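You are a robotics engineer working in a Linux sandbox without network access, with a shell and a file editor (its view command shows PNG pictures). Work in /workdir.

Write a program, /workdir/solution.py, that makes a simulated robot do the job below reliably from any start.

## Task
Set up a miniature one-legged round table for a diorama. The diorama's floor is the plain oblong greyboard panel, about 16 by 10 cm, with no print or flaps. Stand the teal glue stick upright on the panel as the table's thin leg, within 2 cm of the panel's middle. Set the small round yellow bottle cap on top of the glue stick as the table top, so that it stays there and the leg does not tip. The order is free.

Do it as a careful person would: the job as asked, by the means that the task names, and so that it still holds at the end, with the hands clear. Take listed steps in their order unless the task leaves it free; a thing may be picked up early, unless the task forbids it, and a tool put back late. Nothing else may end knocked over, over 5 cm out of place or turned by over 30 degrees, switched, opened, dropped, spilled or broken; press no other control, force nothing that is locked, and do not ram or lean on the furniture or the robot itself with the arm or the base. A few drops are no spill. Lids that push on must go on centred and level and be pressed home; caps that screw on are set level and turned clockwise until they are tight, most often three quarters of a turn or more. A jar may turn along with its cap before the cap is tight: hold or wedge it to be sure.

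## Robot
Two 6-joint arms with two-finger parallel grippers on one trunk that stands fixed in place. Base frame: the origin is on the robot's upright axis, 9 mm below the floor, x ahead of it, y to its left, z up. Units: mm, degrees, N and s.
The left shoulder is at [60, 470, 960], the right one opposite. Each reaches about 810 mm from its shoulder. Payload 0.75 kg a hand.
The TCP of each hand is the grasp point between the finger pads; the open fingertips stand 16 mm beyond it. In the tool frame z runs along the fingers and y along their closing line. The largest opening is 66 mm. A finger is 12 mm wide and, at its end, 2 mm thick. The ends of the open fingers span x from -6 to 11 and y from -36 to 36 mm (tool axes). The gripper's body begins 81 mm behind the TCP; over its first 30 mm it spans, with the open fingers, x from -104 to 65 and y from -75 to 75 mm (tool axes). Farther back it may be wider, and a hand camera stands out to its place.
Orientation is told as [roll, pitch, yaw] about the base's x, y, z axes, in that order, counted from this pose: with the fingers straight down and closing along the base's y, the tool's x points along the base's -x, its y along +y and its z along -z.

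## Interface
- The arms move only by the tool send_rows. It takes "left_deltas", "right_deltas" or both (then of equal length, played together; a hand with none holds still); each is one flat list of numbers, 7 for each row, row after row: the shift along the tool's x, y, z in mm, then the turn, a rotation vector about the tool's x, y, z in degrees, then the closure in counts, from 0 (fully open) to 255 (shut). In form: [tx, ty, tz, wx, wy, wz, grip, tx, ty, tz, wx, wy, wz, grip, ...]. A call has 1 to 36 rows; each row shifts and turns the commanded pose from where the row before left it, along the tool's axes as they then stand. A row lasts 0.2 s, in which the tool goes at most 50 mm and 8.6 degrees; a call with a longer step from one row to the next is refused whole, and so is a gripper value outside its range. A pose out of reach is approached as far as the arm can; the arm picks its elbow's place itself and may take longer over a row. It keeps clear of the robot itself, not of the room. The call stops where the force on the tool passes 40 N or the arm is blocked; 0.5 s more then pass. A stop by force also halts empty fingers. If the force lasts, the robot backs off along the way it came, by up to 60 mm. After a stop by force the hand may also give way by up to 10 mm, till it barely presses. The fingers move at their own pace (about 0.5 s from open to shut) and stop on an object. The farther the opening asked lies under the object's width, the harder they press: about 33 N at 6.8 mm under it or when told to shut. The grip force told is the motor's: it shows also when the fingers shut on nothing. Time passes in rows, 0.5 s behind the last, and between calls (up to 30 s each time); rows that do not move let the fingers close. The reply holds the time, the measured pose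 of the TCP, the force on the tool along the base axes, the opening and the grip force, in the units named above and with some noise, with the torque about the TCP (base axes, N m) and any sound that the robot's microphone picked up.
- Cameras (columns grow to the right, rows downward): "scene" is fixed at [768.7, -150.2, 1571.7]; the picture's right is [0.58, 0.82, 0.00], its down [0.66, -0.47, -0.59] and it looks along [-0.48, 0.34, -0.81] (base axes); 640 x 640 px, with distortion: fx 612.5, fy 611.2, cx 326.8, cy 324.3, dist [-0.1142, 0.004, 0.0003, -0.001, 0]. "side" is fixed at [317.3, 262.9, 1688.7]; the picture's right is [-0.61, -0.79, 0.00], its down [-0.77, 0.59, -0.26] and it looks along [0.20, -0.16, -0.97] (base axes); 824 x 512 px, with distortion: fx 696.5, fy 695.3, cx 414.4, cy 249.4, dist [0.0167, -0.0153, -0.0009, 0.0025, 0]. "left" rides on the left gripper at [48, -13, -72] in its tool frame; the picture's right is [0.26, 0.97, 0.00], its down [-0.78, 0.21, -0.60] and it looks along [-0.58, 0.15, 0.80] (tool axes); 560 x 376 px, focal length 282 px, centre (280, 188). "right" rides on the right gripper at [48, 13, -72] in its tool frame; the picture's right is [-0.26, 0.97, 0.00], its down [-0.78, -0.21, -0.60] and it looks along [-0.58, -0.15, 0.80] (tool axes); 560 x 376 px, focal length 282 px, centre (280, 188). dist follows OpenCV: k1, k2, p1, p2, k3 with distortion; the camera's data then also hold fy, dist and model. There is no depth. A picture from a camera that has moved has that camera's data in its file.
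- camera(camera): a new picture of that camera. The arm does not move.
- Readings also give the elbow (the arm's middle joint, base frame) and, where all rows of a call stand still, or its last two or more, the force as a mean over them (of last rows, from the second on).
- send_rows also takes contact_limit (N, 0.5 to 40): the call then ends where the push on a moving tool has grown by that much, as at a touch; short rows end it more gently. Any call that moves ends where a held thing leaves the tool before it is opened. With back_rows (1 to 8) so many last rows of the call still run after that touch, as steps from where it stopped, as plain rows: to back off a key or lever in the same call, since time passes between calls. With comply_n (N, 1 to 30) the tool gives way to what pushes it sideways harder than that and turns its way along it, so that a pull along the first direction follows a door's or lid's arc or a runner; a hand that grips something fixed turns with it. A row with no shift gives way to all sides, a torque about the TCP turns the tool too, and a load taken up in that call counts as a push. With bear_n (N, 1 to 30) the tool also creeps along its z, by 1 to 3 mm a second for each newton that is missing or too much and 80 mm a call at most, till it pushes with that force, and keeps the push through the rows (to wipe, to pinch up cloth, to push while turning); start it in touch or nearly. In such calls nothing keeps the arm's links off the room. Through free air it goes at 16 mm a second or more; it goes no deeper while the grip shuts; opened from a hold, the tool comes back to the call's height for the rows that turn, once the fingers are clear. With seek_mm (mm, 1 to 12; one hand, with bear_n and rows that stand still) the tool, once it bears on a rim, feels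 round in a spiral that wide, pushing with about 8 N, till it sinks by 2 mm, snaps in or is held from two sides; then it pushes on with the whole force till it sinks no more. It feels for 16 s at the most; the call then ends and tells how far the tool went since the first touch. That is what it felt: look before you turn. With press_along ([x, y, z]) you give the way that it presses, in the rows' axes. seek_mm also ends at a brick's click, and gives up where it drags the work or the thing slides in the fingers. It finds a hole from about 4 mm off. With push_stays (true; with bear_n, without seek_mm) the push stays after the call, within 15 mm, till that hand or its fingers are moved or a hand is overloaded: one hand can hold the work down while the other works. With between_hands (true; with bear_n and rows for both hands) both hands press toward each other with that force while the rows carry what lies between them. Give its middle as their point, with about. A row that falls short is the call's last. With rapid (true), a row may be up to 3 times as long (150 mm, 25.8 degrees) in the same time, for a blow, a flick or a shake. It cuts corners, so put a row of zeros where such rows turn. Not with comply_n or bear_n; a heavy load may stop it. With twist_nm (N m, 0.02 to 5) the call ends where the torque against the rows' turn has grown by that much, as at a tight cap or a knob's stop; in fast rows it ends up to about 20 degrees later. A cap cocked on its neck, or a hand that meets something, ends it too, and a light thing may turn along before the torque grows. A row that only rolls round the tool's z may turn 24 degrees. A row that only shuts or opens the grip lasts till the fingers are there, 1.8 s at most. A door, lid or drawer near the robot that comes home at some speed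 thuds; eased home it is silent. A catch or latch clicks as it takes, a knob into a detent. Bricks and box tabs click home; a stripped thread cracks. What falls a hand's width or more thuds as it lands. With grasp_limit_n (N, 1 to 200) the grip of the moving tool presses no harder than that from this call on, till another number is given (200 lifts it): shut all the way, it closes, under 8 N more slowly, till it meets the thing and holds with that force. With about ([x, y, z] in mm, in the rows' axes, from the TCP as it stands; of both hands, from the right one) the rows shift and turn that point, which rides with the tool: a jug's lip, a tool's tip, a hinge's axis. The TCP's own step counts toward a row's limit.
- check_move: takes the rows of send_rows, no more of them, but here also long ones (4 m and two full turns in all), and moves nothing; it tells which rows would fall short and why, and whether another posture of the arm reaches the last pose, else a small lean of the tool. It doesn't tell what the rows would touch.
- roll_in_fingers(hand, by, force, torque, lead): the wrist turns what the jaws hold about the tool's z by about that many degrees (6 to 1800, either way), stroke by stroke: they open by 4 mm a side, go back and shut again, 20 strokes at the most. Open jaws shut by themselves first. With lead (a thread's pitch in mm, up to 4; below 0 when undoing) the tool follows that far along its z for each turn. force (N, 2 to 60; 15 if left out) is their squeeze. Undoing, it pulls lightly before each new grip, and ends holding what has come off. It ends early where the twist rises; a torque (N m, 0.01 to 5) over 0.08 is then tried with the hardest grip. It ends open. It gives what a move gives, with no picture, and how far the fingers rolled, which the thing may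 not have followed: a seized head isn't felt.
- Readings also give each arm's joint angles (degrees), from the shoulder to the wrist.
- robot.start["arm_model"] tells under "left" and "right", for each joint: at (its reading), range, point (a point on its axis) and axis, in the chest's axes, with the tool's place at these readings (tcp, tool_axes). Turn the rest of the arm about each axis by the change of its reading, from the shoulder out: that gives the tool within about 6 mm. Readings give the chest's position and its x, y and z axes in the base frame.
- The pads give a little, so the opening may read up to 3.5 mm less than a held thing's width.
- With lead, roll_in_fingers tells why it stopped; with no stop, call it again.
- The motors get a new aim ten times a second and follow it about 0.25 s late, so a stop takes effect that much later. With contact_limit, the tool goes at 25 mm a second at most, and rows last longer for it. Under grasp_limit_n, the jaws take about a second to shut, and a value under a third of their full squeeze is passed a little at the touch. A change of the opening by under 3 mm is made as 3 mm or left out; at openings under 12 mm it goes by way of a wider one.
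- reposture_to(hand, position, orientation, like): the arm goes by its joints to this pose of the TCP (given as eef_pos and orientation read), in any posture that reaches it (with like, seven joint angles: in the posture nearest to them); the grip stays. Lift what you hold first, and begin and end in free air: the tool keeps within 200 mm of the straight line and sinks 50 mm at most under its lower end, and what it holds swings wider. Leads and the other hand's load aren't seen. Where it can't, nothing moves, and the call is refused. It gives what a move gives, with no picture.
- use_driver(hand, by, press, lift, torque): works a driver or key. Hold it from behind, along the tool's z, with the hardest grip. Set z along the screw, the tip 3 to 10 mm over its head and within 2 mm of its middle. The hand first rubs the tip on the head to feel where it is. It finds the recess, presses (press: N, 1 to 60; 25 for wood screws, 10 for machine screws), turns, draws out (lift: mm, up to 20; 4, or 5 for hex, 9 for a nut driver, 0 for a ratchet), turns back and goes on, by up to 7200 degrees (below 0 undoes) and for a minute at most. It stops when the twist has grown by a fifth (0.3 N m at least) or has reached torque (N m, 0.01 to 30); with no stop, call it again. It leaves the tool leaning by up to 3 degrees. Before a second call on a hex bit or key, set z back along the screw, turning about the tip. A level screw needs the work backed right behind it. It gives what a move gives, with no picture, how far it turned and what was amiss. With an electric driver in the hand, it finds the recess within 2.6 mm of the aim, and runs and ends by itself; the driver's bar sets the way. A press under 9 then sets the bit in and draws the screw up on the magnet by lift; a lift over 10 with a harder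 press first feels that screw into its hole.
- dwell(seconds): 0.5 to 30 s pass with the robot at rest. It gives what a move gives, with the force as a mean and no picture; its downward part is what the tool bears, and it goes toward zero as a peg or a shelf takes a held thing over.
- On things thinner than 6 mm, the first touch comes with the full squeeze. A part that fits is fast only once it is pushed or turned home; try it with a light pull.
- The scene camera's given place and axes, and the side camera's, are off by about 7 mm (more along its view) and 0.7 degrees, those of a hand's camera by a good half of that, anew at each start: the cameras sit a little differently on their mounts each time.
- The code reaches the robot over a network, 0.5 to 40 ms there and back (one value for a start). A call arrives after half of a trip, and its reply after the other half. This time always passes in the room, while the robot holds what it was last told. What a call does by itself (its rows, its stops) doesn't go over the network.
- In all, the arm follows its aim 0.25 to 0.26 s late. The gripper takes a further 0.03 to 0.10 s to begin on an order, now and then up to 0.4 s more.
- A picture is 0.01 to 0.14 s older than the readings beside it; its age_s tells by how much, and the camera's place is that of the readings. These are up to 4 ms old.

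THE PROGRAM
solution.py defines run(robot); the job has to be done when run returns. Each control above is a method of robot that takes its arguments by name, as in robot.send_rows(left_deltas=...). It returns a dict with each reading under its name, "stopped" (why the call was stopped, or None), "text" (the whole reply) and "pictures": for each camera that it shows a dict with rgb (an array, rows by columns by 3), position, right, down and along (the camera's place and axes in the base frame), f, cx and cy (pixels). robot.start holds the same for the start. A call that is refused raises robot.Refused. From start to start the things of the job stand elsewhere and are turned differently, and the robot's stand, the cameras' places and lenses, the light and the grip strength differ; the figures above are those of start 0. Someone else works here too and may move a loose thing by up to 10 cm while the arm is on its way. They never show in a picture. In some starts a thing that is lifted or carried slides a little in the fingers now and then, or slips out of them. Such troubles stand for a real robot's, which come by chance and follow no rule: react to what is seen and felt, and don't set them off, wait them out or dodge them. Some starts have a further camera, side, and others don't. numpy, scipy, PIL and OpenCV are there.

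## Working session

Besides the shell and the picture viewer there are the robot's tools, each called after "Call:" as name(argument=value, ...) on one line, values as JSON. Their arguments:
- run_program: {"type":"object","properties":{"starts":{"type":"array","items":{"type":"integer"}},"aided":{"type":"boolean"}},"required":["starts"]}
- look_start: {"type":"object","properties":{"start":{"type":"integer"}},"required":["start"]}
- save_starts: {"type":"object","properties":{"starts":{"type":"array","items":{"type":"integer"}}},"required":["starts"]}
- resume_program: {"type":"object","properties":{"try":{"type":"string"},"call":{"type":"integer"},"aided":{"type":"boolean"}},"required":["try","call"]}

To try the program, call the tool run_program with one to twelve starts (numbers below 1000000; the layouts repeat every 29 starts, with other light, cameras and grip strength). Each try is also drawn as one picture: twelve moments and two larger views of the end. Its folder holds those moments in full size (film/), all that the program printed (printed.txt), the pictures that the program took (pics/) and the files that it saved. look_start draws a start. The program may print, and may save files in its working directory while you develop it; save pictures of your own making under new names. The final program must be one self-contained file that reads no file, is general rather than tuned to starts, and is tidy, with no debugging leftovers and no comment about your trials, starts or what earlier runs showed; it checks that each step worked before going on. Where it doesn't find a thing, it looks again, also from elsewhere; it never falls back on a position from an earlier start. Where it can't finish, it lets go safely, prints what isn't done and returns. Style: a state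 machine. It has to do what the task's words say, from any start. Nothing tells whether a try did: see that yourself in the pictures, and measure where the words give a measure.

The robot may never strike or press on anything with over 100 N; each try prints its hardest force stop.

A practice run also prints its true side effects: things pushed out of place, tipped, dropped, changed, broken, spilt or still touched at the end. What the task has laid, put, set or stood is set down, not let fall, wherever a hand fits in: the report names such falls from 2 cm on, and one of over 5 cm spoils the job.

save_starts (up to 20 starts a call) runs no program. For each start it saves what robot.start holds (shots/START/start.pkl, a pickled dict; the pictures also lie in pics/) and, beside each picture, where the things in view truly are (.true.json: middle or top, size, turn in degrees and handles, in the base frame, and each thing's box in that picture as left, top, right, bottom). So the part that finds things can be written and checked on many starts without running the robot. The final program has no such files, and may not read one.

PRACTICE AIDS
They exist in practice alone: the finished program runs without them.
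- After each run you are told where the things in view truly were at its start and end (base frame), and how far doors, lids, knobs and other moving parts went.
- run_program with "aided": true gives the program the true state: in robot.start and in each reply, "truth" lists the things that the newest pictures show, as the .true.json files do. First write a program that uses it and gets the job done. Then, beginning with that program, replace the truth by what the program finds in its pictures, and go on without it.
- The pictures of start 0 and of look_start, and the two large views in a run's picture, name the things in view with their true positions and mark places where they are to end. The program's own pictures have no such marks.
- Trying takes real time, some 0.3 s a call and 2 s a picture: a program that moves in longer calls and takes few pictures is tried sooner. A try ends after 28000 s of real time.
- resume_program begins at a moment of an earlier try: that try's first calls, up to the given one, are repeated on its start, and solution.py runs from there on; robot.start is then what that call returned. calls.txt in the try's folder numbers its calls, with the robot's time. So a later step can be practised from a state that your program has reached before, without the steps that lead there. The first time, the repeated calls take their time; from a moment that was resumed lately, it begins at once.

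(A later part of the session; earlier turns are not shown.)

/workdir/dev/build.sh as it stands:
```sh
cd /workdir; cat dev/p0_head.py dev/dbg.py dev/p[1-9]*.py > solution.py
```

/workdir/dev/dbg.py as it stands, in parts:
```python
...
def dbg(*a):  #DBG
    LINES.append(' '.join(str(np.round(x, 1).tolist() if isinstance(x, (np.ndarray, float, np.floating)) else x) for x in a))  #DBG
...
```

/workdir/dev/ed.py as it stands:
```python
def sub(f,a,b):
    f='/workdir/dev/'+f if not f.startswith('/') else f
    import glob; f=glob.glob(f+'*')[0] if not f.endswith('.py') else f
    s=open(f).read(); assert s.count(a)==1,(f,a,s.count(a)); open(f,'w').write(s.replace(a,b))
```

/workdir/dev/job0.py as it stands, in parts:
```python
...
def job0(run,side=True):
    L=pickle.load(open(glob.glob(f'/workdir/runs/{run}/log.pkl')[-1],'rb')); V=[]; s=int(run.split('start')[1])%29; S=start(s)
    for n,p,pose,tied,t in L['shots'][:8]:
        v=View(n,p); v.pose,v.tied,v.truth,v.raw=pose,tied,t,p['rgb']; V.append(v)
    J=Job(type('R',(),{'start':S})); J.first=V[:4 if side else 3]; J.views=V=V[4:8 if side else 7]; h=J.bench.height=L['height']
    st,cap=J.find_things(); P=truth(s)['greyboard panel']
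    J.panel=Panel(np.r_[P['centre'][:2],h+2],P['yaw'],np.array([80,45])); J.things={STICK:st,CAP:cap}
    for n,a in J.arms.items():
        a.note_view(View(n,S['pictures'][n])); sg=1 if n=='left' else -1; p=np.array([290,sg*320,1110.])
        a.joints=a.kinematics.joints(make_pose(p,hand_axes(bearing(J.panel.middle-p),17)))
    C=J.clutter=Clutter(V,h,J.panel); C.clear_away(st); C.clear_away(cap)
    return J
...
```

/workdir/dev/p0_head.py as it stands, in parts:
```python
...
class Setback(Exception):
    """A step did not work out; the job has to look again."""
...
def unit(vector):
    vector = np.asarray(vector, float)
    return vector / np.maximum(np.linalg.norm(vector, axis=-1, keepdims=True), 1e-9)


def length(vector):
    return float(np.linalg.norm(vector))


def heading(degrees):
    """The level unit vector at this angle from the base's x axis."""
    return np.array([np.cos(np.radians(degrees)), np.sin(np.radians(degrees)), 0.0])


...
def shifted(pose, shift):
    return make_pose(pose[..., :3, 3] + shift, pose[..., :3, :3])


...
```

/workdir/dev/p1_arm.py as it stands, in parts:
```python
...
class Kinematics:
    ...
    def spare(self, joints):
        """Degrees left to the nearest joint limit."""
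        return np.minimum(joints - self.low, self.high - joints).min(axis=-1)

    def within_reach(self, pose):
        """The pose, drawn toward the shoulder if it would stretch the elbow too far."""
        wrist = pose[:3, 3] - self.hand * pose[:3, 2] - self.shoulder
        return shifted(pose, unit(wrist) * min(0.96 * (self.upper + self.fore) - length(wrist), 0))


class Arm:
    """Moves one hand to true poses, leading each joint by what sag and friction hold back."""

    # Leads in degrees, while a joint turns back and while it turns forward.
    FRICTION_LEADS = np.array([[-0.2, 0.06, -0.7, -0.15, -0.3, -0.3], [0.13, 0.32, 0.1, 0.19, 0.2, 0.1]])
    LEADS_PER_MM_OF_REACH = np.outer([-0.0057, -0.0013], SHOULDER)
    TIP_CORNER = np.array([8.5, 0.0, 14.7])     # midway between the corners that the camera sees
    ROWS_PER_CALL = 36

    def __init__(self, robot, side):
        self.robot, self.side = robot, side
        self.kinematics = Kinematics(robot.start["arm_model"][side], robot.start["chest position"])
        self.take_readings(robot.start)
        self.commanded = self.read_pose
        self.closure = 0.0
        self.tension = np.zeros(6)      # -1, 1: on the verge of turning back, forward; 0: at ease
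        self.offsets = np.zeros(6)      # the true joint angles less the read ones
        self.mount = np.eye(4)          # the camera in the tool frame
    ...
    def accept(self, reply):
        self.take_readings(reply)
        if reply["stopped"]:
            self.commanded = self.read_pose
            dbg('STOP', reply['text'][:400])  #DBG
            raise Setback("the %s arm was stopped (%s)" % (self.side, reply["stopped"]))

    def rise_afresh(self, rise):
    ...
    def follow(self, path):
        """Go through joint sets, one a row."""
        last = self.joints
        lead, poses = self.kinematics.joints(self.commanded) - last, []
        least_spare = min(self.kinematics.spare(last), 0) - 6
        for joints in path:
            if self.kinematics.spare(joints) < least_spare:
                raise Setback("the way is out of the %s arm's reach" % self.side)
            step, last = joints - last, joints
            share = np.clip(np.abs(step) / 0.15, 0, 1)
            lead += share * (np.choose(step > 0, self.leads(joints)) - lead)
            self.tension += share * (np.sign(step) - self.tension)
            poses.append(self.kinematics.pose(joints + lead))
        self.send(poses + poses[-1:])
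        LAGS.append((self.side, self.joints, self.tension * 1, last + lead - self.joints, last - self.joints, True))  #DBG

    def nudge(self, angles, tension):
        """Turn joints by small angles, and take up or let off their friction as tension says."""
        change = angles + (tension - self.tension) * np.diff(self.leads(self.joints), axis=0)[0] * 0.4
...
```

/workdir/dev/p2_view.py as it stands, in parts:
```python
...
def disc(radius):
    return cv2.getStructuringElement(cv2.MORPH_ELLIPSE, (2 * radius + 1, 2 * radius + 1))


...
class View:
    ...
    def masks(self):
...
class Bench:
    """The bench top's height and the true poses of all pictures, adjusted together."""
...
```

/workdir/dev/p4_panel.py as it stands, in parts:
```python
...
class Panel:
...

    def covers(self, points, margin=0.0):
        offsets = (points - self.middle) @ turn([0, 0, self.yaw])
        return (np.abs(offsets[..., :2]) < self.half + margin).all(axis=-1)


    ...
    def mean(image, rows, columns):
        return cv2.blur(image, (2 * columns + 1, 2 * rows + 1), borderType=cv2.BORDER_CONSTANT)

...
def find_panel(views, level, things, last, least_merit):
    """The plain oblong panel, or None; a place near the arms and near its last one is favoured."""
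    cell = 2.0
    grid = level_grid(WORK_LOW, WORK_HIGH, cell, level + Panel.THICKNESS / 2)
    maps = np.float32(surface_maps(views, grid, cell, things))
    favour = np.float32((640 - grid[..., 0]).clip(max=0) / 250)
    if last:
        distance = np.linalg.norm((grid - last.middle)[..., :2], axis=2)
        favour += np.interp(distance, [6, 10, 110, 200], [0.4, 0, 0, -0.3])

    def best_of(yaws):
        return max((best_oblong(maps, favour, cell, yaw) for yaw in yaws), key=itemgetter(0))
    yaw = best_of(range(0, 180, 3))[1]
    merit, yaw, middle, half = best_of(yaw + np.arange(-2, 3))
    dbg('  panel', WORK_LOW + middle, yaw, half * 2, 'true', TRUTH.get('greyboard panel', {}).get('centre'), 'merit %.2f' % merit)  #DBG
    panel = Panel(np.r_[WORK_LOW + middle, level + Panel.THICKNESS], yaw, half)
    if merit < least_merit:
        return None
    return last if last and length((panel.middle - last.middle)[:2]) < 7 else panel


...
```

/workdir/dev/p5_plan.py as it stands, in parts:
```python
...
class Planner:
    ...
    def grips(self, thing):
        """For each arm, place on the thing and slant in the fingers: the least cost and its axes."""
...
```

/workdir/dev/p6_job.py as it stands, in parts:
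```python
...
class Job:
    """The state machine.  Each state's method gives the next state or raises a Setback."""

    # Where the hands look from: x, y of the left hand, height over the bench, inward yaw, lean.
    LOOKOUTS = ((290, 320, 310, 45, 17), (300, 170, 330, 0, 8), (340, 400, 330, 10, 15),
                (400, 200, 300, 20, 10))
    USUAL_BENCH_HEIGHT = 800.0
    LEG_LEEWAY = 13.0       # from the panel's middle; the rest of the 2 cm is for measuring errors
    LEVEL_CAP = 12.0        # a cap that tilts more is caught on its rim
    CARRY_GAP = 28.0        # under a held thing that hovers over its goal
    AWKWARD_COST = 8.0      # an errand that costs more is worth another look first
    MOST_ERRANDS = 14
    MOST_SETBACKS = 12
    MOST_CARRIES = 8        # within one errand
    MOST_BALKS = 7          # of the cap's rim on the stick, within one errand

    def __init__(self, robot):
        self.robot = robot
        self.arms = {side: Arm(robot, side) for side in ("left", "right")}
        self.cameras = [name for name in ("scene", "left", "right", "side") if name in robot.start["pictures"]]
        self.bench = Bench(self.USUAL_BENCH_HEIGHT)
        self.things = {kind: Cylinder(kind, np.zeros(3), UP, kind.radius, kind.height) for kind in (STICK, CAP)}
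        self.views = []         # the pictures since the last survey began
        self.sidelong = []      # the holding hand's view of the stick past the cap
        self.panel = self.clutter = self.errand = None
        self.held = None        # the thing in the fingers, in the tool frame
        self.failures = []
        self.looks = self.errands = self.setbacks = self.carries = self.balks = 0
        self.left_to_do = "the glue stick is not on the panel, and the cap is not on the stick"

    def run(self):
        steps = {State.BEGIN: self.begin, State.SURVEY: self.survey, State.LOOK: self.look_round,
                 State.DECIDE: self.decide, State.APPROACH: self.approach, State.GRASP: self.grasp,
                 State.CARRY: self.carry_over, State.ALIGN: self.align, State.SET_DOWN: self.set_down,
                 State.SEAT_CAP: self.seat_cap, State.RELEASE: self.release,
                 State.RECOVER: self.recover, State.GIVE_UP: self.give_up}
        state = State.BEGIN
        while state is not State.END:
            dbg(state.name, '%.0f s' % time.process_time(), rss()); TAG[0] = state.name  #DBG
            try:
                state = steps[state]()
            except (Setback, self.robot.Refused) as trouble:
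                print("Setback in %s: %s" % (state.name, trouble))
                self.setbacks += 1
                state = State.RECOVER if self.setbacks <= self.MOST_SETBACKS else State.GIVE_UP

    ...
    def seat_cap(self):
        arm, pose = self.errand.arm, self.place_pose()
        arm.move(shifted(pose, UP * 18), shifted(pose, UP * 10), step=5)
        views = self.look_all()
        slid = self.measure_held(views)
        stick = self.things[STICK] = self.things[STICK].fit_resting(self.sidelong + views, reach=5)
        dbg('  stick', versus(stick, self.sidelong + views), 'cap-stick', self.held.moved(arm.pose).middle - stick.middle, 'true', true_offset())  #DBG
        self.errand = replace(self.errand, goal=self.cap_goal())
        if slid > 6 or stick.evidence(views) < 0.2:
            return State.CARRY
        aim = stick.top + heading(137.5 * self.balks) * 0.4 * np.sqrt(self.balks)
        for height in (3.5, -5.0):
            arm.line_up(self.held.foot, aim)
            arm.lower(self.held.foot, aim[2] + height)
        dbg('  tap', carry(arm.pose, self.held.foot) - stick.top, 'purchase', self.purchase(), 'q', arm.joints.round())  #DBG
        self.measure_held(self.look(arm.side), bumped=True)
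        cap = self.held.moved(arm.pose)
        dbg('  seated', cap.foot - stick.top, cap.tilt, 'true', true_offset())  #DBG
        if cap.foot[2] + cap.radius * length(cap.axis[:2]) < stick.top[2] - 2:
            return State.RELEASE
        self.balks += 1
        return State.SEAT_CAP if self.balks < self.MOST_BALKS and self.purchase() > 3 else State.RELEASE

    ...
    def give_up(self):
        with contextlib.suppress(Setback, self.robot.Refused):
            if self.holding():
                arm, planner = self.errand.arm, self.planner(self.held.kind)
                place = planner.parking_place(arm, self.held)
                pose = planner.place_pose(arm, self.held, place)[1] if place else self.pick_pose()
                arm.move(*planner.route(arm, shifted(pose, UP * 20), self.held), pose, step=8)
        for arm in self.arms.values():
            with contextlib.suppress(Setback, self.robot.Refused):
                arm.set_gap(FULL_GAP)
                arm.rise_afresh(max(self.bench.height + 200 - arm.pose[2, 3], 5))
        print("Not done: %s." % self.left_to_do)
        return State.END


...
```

```bash
cd /workdir && export OMP_NUM_THREADS=1 && python - <<'E'
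import sys; sys.path.insert(0,'dev')
from ed import sub
sub('p1','''    def within_reach(self, pose):
        """The pose, drawn toward the shoulder if it would stretch the elbow too far."""
        wrist = pose[:3, 3] - self.hand * pose[:3, 2] - self.shoulder
        return shifted(pose, unit(wrist) * min(0.96 * (self.upper + self.fore) - length(wrist), 0))
''','''    def limited(self, joints):
        return np.clip(joints, self.low + 2, self.high - 2)

    def within_reach(self, pose):
        """The pose, changed as far as the arm's length and the joints' limits demand."""
        wrist = pose[:3, 3] - self.hand * pose[:3, 2] - self.shoulder
        pose = shifted(pose, unit(wrist) * min(0.96 * (self.upper + self.fore) - length(wrist), 0))
        return self.pose(self.limited(self.joints(pose)))
''')
sub('p1','''        if reply["stopped"]:
            self.commanded = self.read_pose
            dbg('STOP', reply['text'][:400])  #DBG
            raise Setback("the %s arm was stopped (%s)" % (self.side, reply["stopped"]))
''','''        if reply["stopped"] or "out of reach" in reply["text"]:
            self.commanded = self.read_pose
            dbg('STOP', reply['stopped'])  #DBG
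            raise Setback("the %s arm's move ended early (%s)" % (self.side, reply["stopped"] or "out of reach"))
''')
sub('p1','''        least_spare = min(self.kinematics.spare(last), 0) - 6
        for joints in path:
            if self.kinematics.spare(joints) < least_spare:
                raise Setback("the way is out of the %s arm's reach" % self.side)
            step''','''        if self.kinematics.spare(path).min() < min(self.kinematics.spare(last), 0) - 6:
            raise Setback("the way is out of the %s arm's reach" % self.side)
        for joints in self.kinematics.limited(path):
            step''')
sub('p1','''last - self.joints, True))  #DBG
''','''last - self.joints, True))  #DBG
        if length((self.read_pose - self.kinematics.pose(path[-1]))[:3, 3]) > self.LARGEST_MISS:
            raise Setback("the %s hand did not arrive" % self.side)
''')
sub('p1','''    ROWS_PER_CALL = 36
''','''    ROWS_PER_CALL = 36
    LARGEST_MISS = 11.0
''')
sub('p6','''        aim = stick.top + heading(137.5 * self.balks) * 0.4 * np.sqrt(self.balks)
''','''        spiral = self.balks % (self.MOST_BALKS - 1)     # the last attempt is at the middle again
        aim = stick.top + heading(137.5 * spiral) * 0.4 * np.sqrt(spiral)
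''')
sub('p6','LEG_LEEWAY = 13.0','LEG_LEEWAY = 12.0')
E
cp dev/dbg.py bak/dbg_hooks.py; cp bak/dbg_plain.py dev/dbg.py; sh dev/build.sh; cat dev/fuzz.py
```

```text
# random placements, ideal arms: are the planned motions feasible?
from job0 import *
import copy,collections
rng=np.random.default_rng(int(sys.argv[1])); worst=[0]
def send(self,poses,**o): pass
Arm.send=send; old=Arm.follow
def follow(self,path):
    old(self,path); worst[0]=max(worst[0],np.abs(np.diff([self.joints]+list(path),axis=0)).max()); self.joints=path[-1]
Arm.follow=follow
N=collections.Counter()
for r in sys.argv[2:]:
  J0=job0(r); T0=dict(J0.things); P0=J0.panel; h=J0.bench.height; J=J0; Q={n:a.joints for n,a in J.arms.items()}
  tops=cv2.dilate(J.clutter.heights,disc(6))
  def jog(): return heading(rng.uniform(0,360))*rng.uniform(0,100)
  for k in range(14):
    while 1:
        J.panel=replace(P0,middle=P0.middle+jog()*(k%3==0)); s=T0[STICK]; c=replace(T0[CAP],middle=T0[CAP].middle+jog())
        m=(s.middle if k%2 else P0.middle)+jog(); s=replace(s,middle=np.r_[m[:2],h+s.radius],axis=heading(rng.uniform(0,360)))
        pts=np.array([s.foot,s.top,c.middle,J.panel.middle]); cells=J.clutter.cells(pts)
        if not tops[cells].any() and not J.clutter.off_bench[cells].any() and length(c.middle-s.middle)>80 and length(c.middle-J.panel.middle)>60: break
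    J.things={STICK:s,CAP:c}; o=[]; bad=False
    for n,a in J.arms.items(): a.joints=Q[n]
    try:
      for K,goal in ((STICK,J.stick_goal),(CAP,J.cap_goal)):
        for i in range(5):
            st='look'
            for a in J.arms.values(): J.take_lookout(a,J.LOOKOUTS[0])
            p=J.planner(K); e=J.errand=p.plan(J.things[K],goal()); a=e.arm; worst[0]=0; o.append('%s%.0f'%(K.name[0],e.cost))
            if e.cost==np.inf: raise Setback('IMPOSSIBLE')
            g=J.pick_pose(); st='to pick'; a.move(*J.planner().route(a,backed_off(g,70))); a.move(g); st='lift'; a.move(shifted(g,UP*28)); held=e.thing.moved(inverse(g)); q1=a.joints
            g2=p.place_pose(a,held,e.goal)[1]; g3=shifted(g2,UP*28)
            if e.final and K is CAP: pd=(g3@a.mount)[:3,1]*[1,1,0]; g3=shifted(g3,38*pd*length(pd)**2)
            st='carry'; a.move(*p.route(a,shifted(g3,UP*10),held),g3); a.move(g2); q2=a.joints; st='off'; a.move(backed_off(g2,70)); J.things[K]=e.goal
            st='look'; J.take_lookout(a,J.LOOKOUTS[0])
            if worst[0]>35: o.append('JUMP%.0f %s %s'%(worst[0],q1[2:].astype(int),q2[2:].astype(int))); bad=True
            bad|=e.cost>25 or i>2
            if e.final: break
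    except Setback as x: o.append(st+': '+str(x)[:14]); bad=True
    N[bad]+=1
    if bad: print(r[9:],s.middle[:2].round(),'%.0f'%bearing(s.axis),'cap',c.middle[:2].round(),'pan',J.panel.middle[:2].round(),*o,flush=True)
print(N)
```

```bash
cd /workdir/dev && export OMP_NUM_THREADS=1 && sed -i 's/    old(self,path); worst/    self.read_pose=self.kinematics.pose(self.kinematics.limited(path[-1])); old(self,path); worst/' fuzz.py && (timeout 550 python fuzz.py 11 024_start147 024_start152 024_start158 022_start112 024_start163 > /tmp/p0.txt 2>&1 & timeout 550 python fuzz.py 12 023_start148 023_start150 024_start155 024_start162 022_start136 > /tmp/p1.txt 2>&1; wait); cat /tmp/p0.txt /tmp/p1.txt | cut -c1-170
```

```text
112 [652.  82.] -91 cap [ 582. -294.] pan [497. -71.] ginf look: IMPOSSIBLE
Counter({False: 69, True: 1})
148 [616.  81.] -100 cap [ 605. -229.] pan [429. -76.] ginf look: IMPOSSIBLE
148 [580.  94.] -74 cap [ 527. -274.] pan [429. -76.] g27 g3 b2
Counter({False: 68, True: 2})
```

```bash
cd /workdir && cat > dev/final.sh <<'E'
cd /workdir; python - <<'P'
import glob
parts=[''.join(l for l in open(f) if '#DBG' not in l).strip('\n') for f in sorted(glob.glob('dev/p[0-6]_*.py'))]
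open('solution.py','w').write('\n\n\n'.join(parts)+'\n')
P
E
sh dev/final.sh; wc -l solution.py; python -c "import solution"; python -m pyflakes solution.py 2>&1 | head; awk 'length>110{print FILENAME":"NR": "length}' solution.py | tr '\n' ' '; grep -n -i -E 'dbg|truth|open\(|pickle|trial|\bstarts?\b [0-9]|time\.' solution.py; python - <<'E'
import ast,re,builtins
s=open('/workdir/solution.py').read(); t=ast.parse(s)
defs=set()
for n in ast.walk(t):
    if isinstance(n,(ast.FunctionDef,ast.ClassDef)): defs.add(n.name)
    elif isinstance(n,ast.Name) and isinstance(n.ctx,ast.Store): defs.add(n.id)
    elif isinstance(n,ast.Attribute) and isinstance(n.ctx,ast.Store): defs.add(n.attr)
    elif isinstance(n,ast.arg): defs.add(n.arg)
    elif isinstance(n,ast.alias): defs.add(n.asname or n.name)
    elif isinstance(n,ast.ExceptHandler) and n.name: defs.add(n.name)
used={n.id for n in ast.walk(t) if isinstance(n,ast.Name) and isinstance(n.ctx,ast.Load)}
attrs={n.attr for n in ast.walk(t) if isinstance(n,ast.Attribute) and isinstance(n.ctx,ast.Load)}
print('\nunused',defs-used-attrs); print('undefined',used-defs-set(dir(builtins)))
for f in ast.walk(t):
    if isinstance(f,ast.FunctionDef):
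        st={n.id for n in ast.walk(f) if isinstance(n,ast.Name) and isinstance(n.ctx,ast.Store)}|{a.arg for a in f.args.args}
        ld={n.id for n in ast.walk(f) if isinstance(n,ast.Name) and isinstance(n.ctx,ast.Load)}
        if st-ld-{'_','self'}: print(f.name,st-ld-{'_','self'})
E
awk 'length>110' solution.py
```

```text
1674 solution.py
python3.13: No module named pyflakes
solution.py:247: 113 solution.py:987: 115 solution.py:995: 111 solution.py:1275: 113 solution.py:1349: 111 solution.py:1351: 112 solution.py:1585: 112 678:    def adjust(self, free, trial_ties=()):
681:        links = [link for link in [*self.links, *trial_ties] if any(id(v) in slots for v in link.views)]

unused {'_', '__init__'}
undefined set()
            raise Setback("the %s arm's move ended early (%s)" % (self.side, reply["stopped"] or "out of reach"))
        hidden = (light < 0.65 * cv2.dilate(light, disc(5)).clip(0.65)) | view.masks["teal"] | view.masks["yellow"]
        total = total + weight * np.dstack([(fine - wide).mean(axis=2), *np.gradient(fine, cell, axis=(0, 1))])
            table = np.array([self.grips(stop)[0] + length(stop.middle - thing.middle) / 1000 for stop in stops])
        self.cameras = [name for name in ("scene", "left", "right", "side") if name in robot.start["pictures"]]
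        self.things = {kind: Cylinder(kind, np.zeros(3), UP, kind.radius, kind.height) for kind in (STICK, CAP)}
            if not stick or stick.lying or length((stick.middle - self.panel.middle)[:2]) > self.LEG_LEEWAY + 4:
```

```bash
cd /workdir && export OMP_NUM_THREADS=1 && sed -i 's/trial_ties/new_ties/g' dev/p2_view.py && python - <<'E'
import sys; sys.path.insert(0,'dev')
from ed import sub
sub('p1','''            raise Setback("the %s arm's move ended early (%s)" % (self.side, reply["stopped"] or "out of reach"))''',
'''            raise Setback("the %s arm was stopped (%s)" % (self.side, reply["stopped"] or "out of reach"))''')
sub('p4','''        hidden = (light < 0.65 * cv2.dilate(light, disc(5)).clip(0.65)) | view.masks["teal"] | view.masks["yellow"]
''','''        dark = light < 0.65 * cv2.dilate(light, disc(5)).clip(0.65)
        hidden = dark | view.masks["teal"] | view.masks["yellow"]
''')
sub('p4','''        total = total + weight * np.dstack([(fine - wide).mean(axis=2), *np.gradient(fine, cell, axis=(0, 1))])
        weights = weights + weight
''','''        layers = np.dstack([(fine - wide).mean(axis=2), *np.gradient(fine, cell, axis=(0, 1))])
        total, weights = total + weight * layers, weights + weight
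''')
sub('p5','''            table = np.array([self.grips(stop)[0] + length(stop.middle - thing.middle) / 1000 for stop in stops])
''','''            table = np.array([self.grips(stop)[0] + length(stop.middle - thing.middle) / 1000
                              for stop in stops])
''')
sub('p6','''[name for name in ("scene", "left", "right", "side") if''','''[name for name in self.CAMERAS if''')
sub('p6','''    # Where the hands look from''','''    CAMERAS = ("scene", "left", "right", "side")
    # Where the hands look from''')
sub('p6','''    USUAL_BENCH_HEIGHT = 800.0
''','''    BENCH_GUESS = 800.0     # first guess of the bench's height, which the pictures then give
''')
sub('p6','Bench(self.USUAL_BENCH_HEIGHT)','Bench(self.BENCH_GUESS)')
sub('p6','''kind.radius, kind.height) for kind in (STICK, CAP)}''','''kind.radius, kind.height)
                       for kind in (STICK, CAP)}''')
sub('p6','''length((stick.middle - self.panel.middle)[:2]) > self.LEG_LEEWAY + 4''','''self.panel.off_middle(stick) > self.LEG_LEEWAY + 4''')
sub('p6','''length((stick.middle - self.panel.middle)[:2])''','''self.panel.off_middle(stick)''')
sub('p4','''length((panel.middle - last.middle)[:2]) < 7''','''last.off_middle(panel) < 7''')
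sub('p4','''    def covers(self''','''    def off_middle(self, thing):
        return length((thing.middle - self.middle)[:2])

    def covers(self''')
sub('p6','''        self.robot = robot
''','''        self.robot = robot
        # Besides steps that fail and calls that are refused: pictures that cannot be evaluated.
        self.troubles = (Setback, robot.Refused, ValueError, IndexError, cv2.error)
''')
sub('p6','except (Setback, self.robot.Refused) as trouble','except self.troubles as trouble')
s=open('dev/p6_job.py').read().replace('suppress(Setback, self.robot.Refused)','suppress(*self.troubles)'); open('dev/p6_job.py','w').write(s)
sub('job0.py',"{'start':S}","{'start':S,'Refused':KeyError}")
E
sh dev/final.sh; python -c "import solution"; awk 'length>110' solution.py; wc -l solution.py; md5sum solution.py; cp solution.py bak/final1.py; rm -rf runs/00[3-9]* runs/01[0-8]*; python -c "
for s in (1179,1181,1182,1183,1184,1187,1214,1217,1222,1238,1273,1284): print(s,s%29,end='; ')"
```

```text
1683 solution.py
495f9867221f4b1d419faf97b247d322  solution.py
1179 19; 1181 21; 1182 22; 1183 23; 1184 24; 1187 27; 1214 25; 1217 28; 1222 4; 1238 20; 1273 26; 1284 8; 
```

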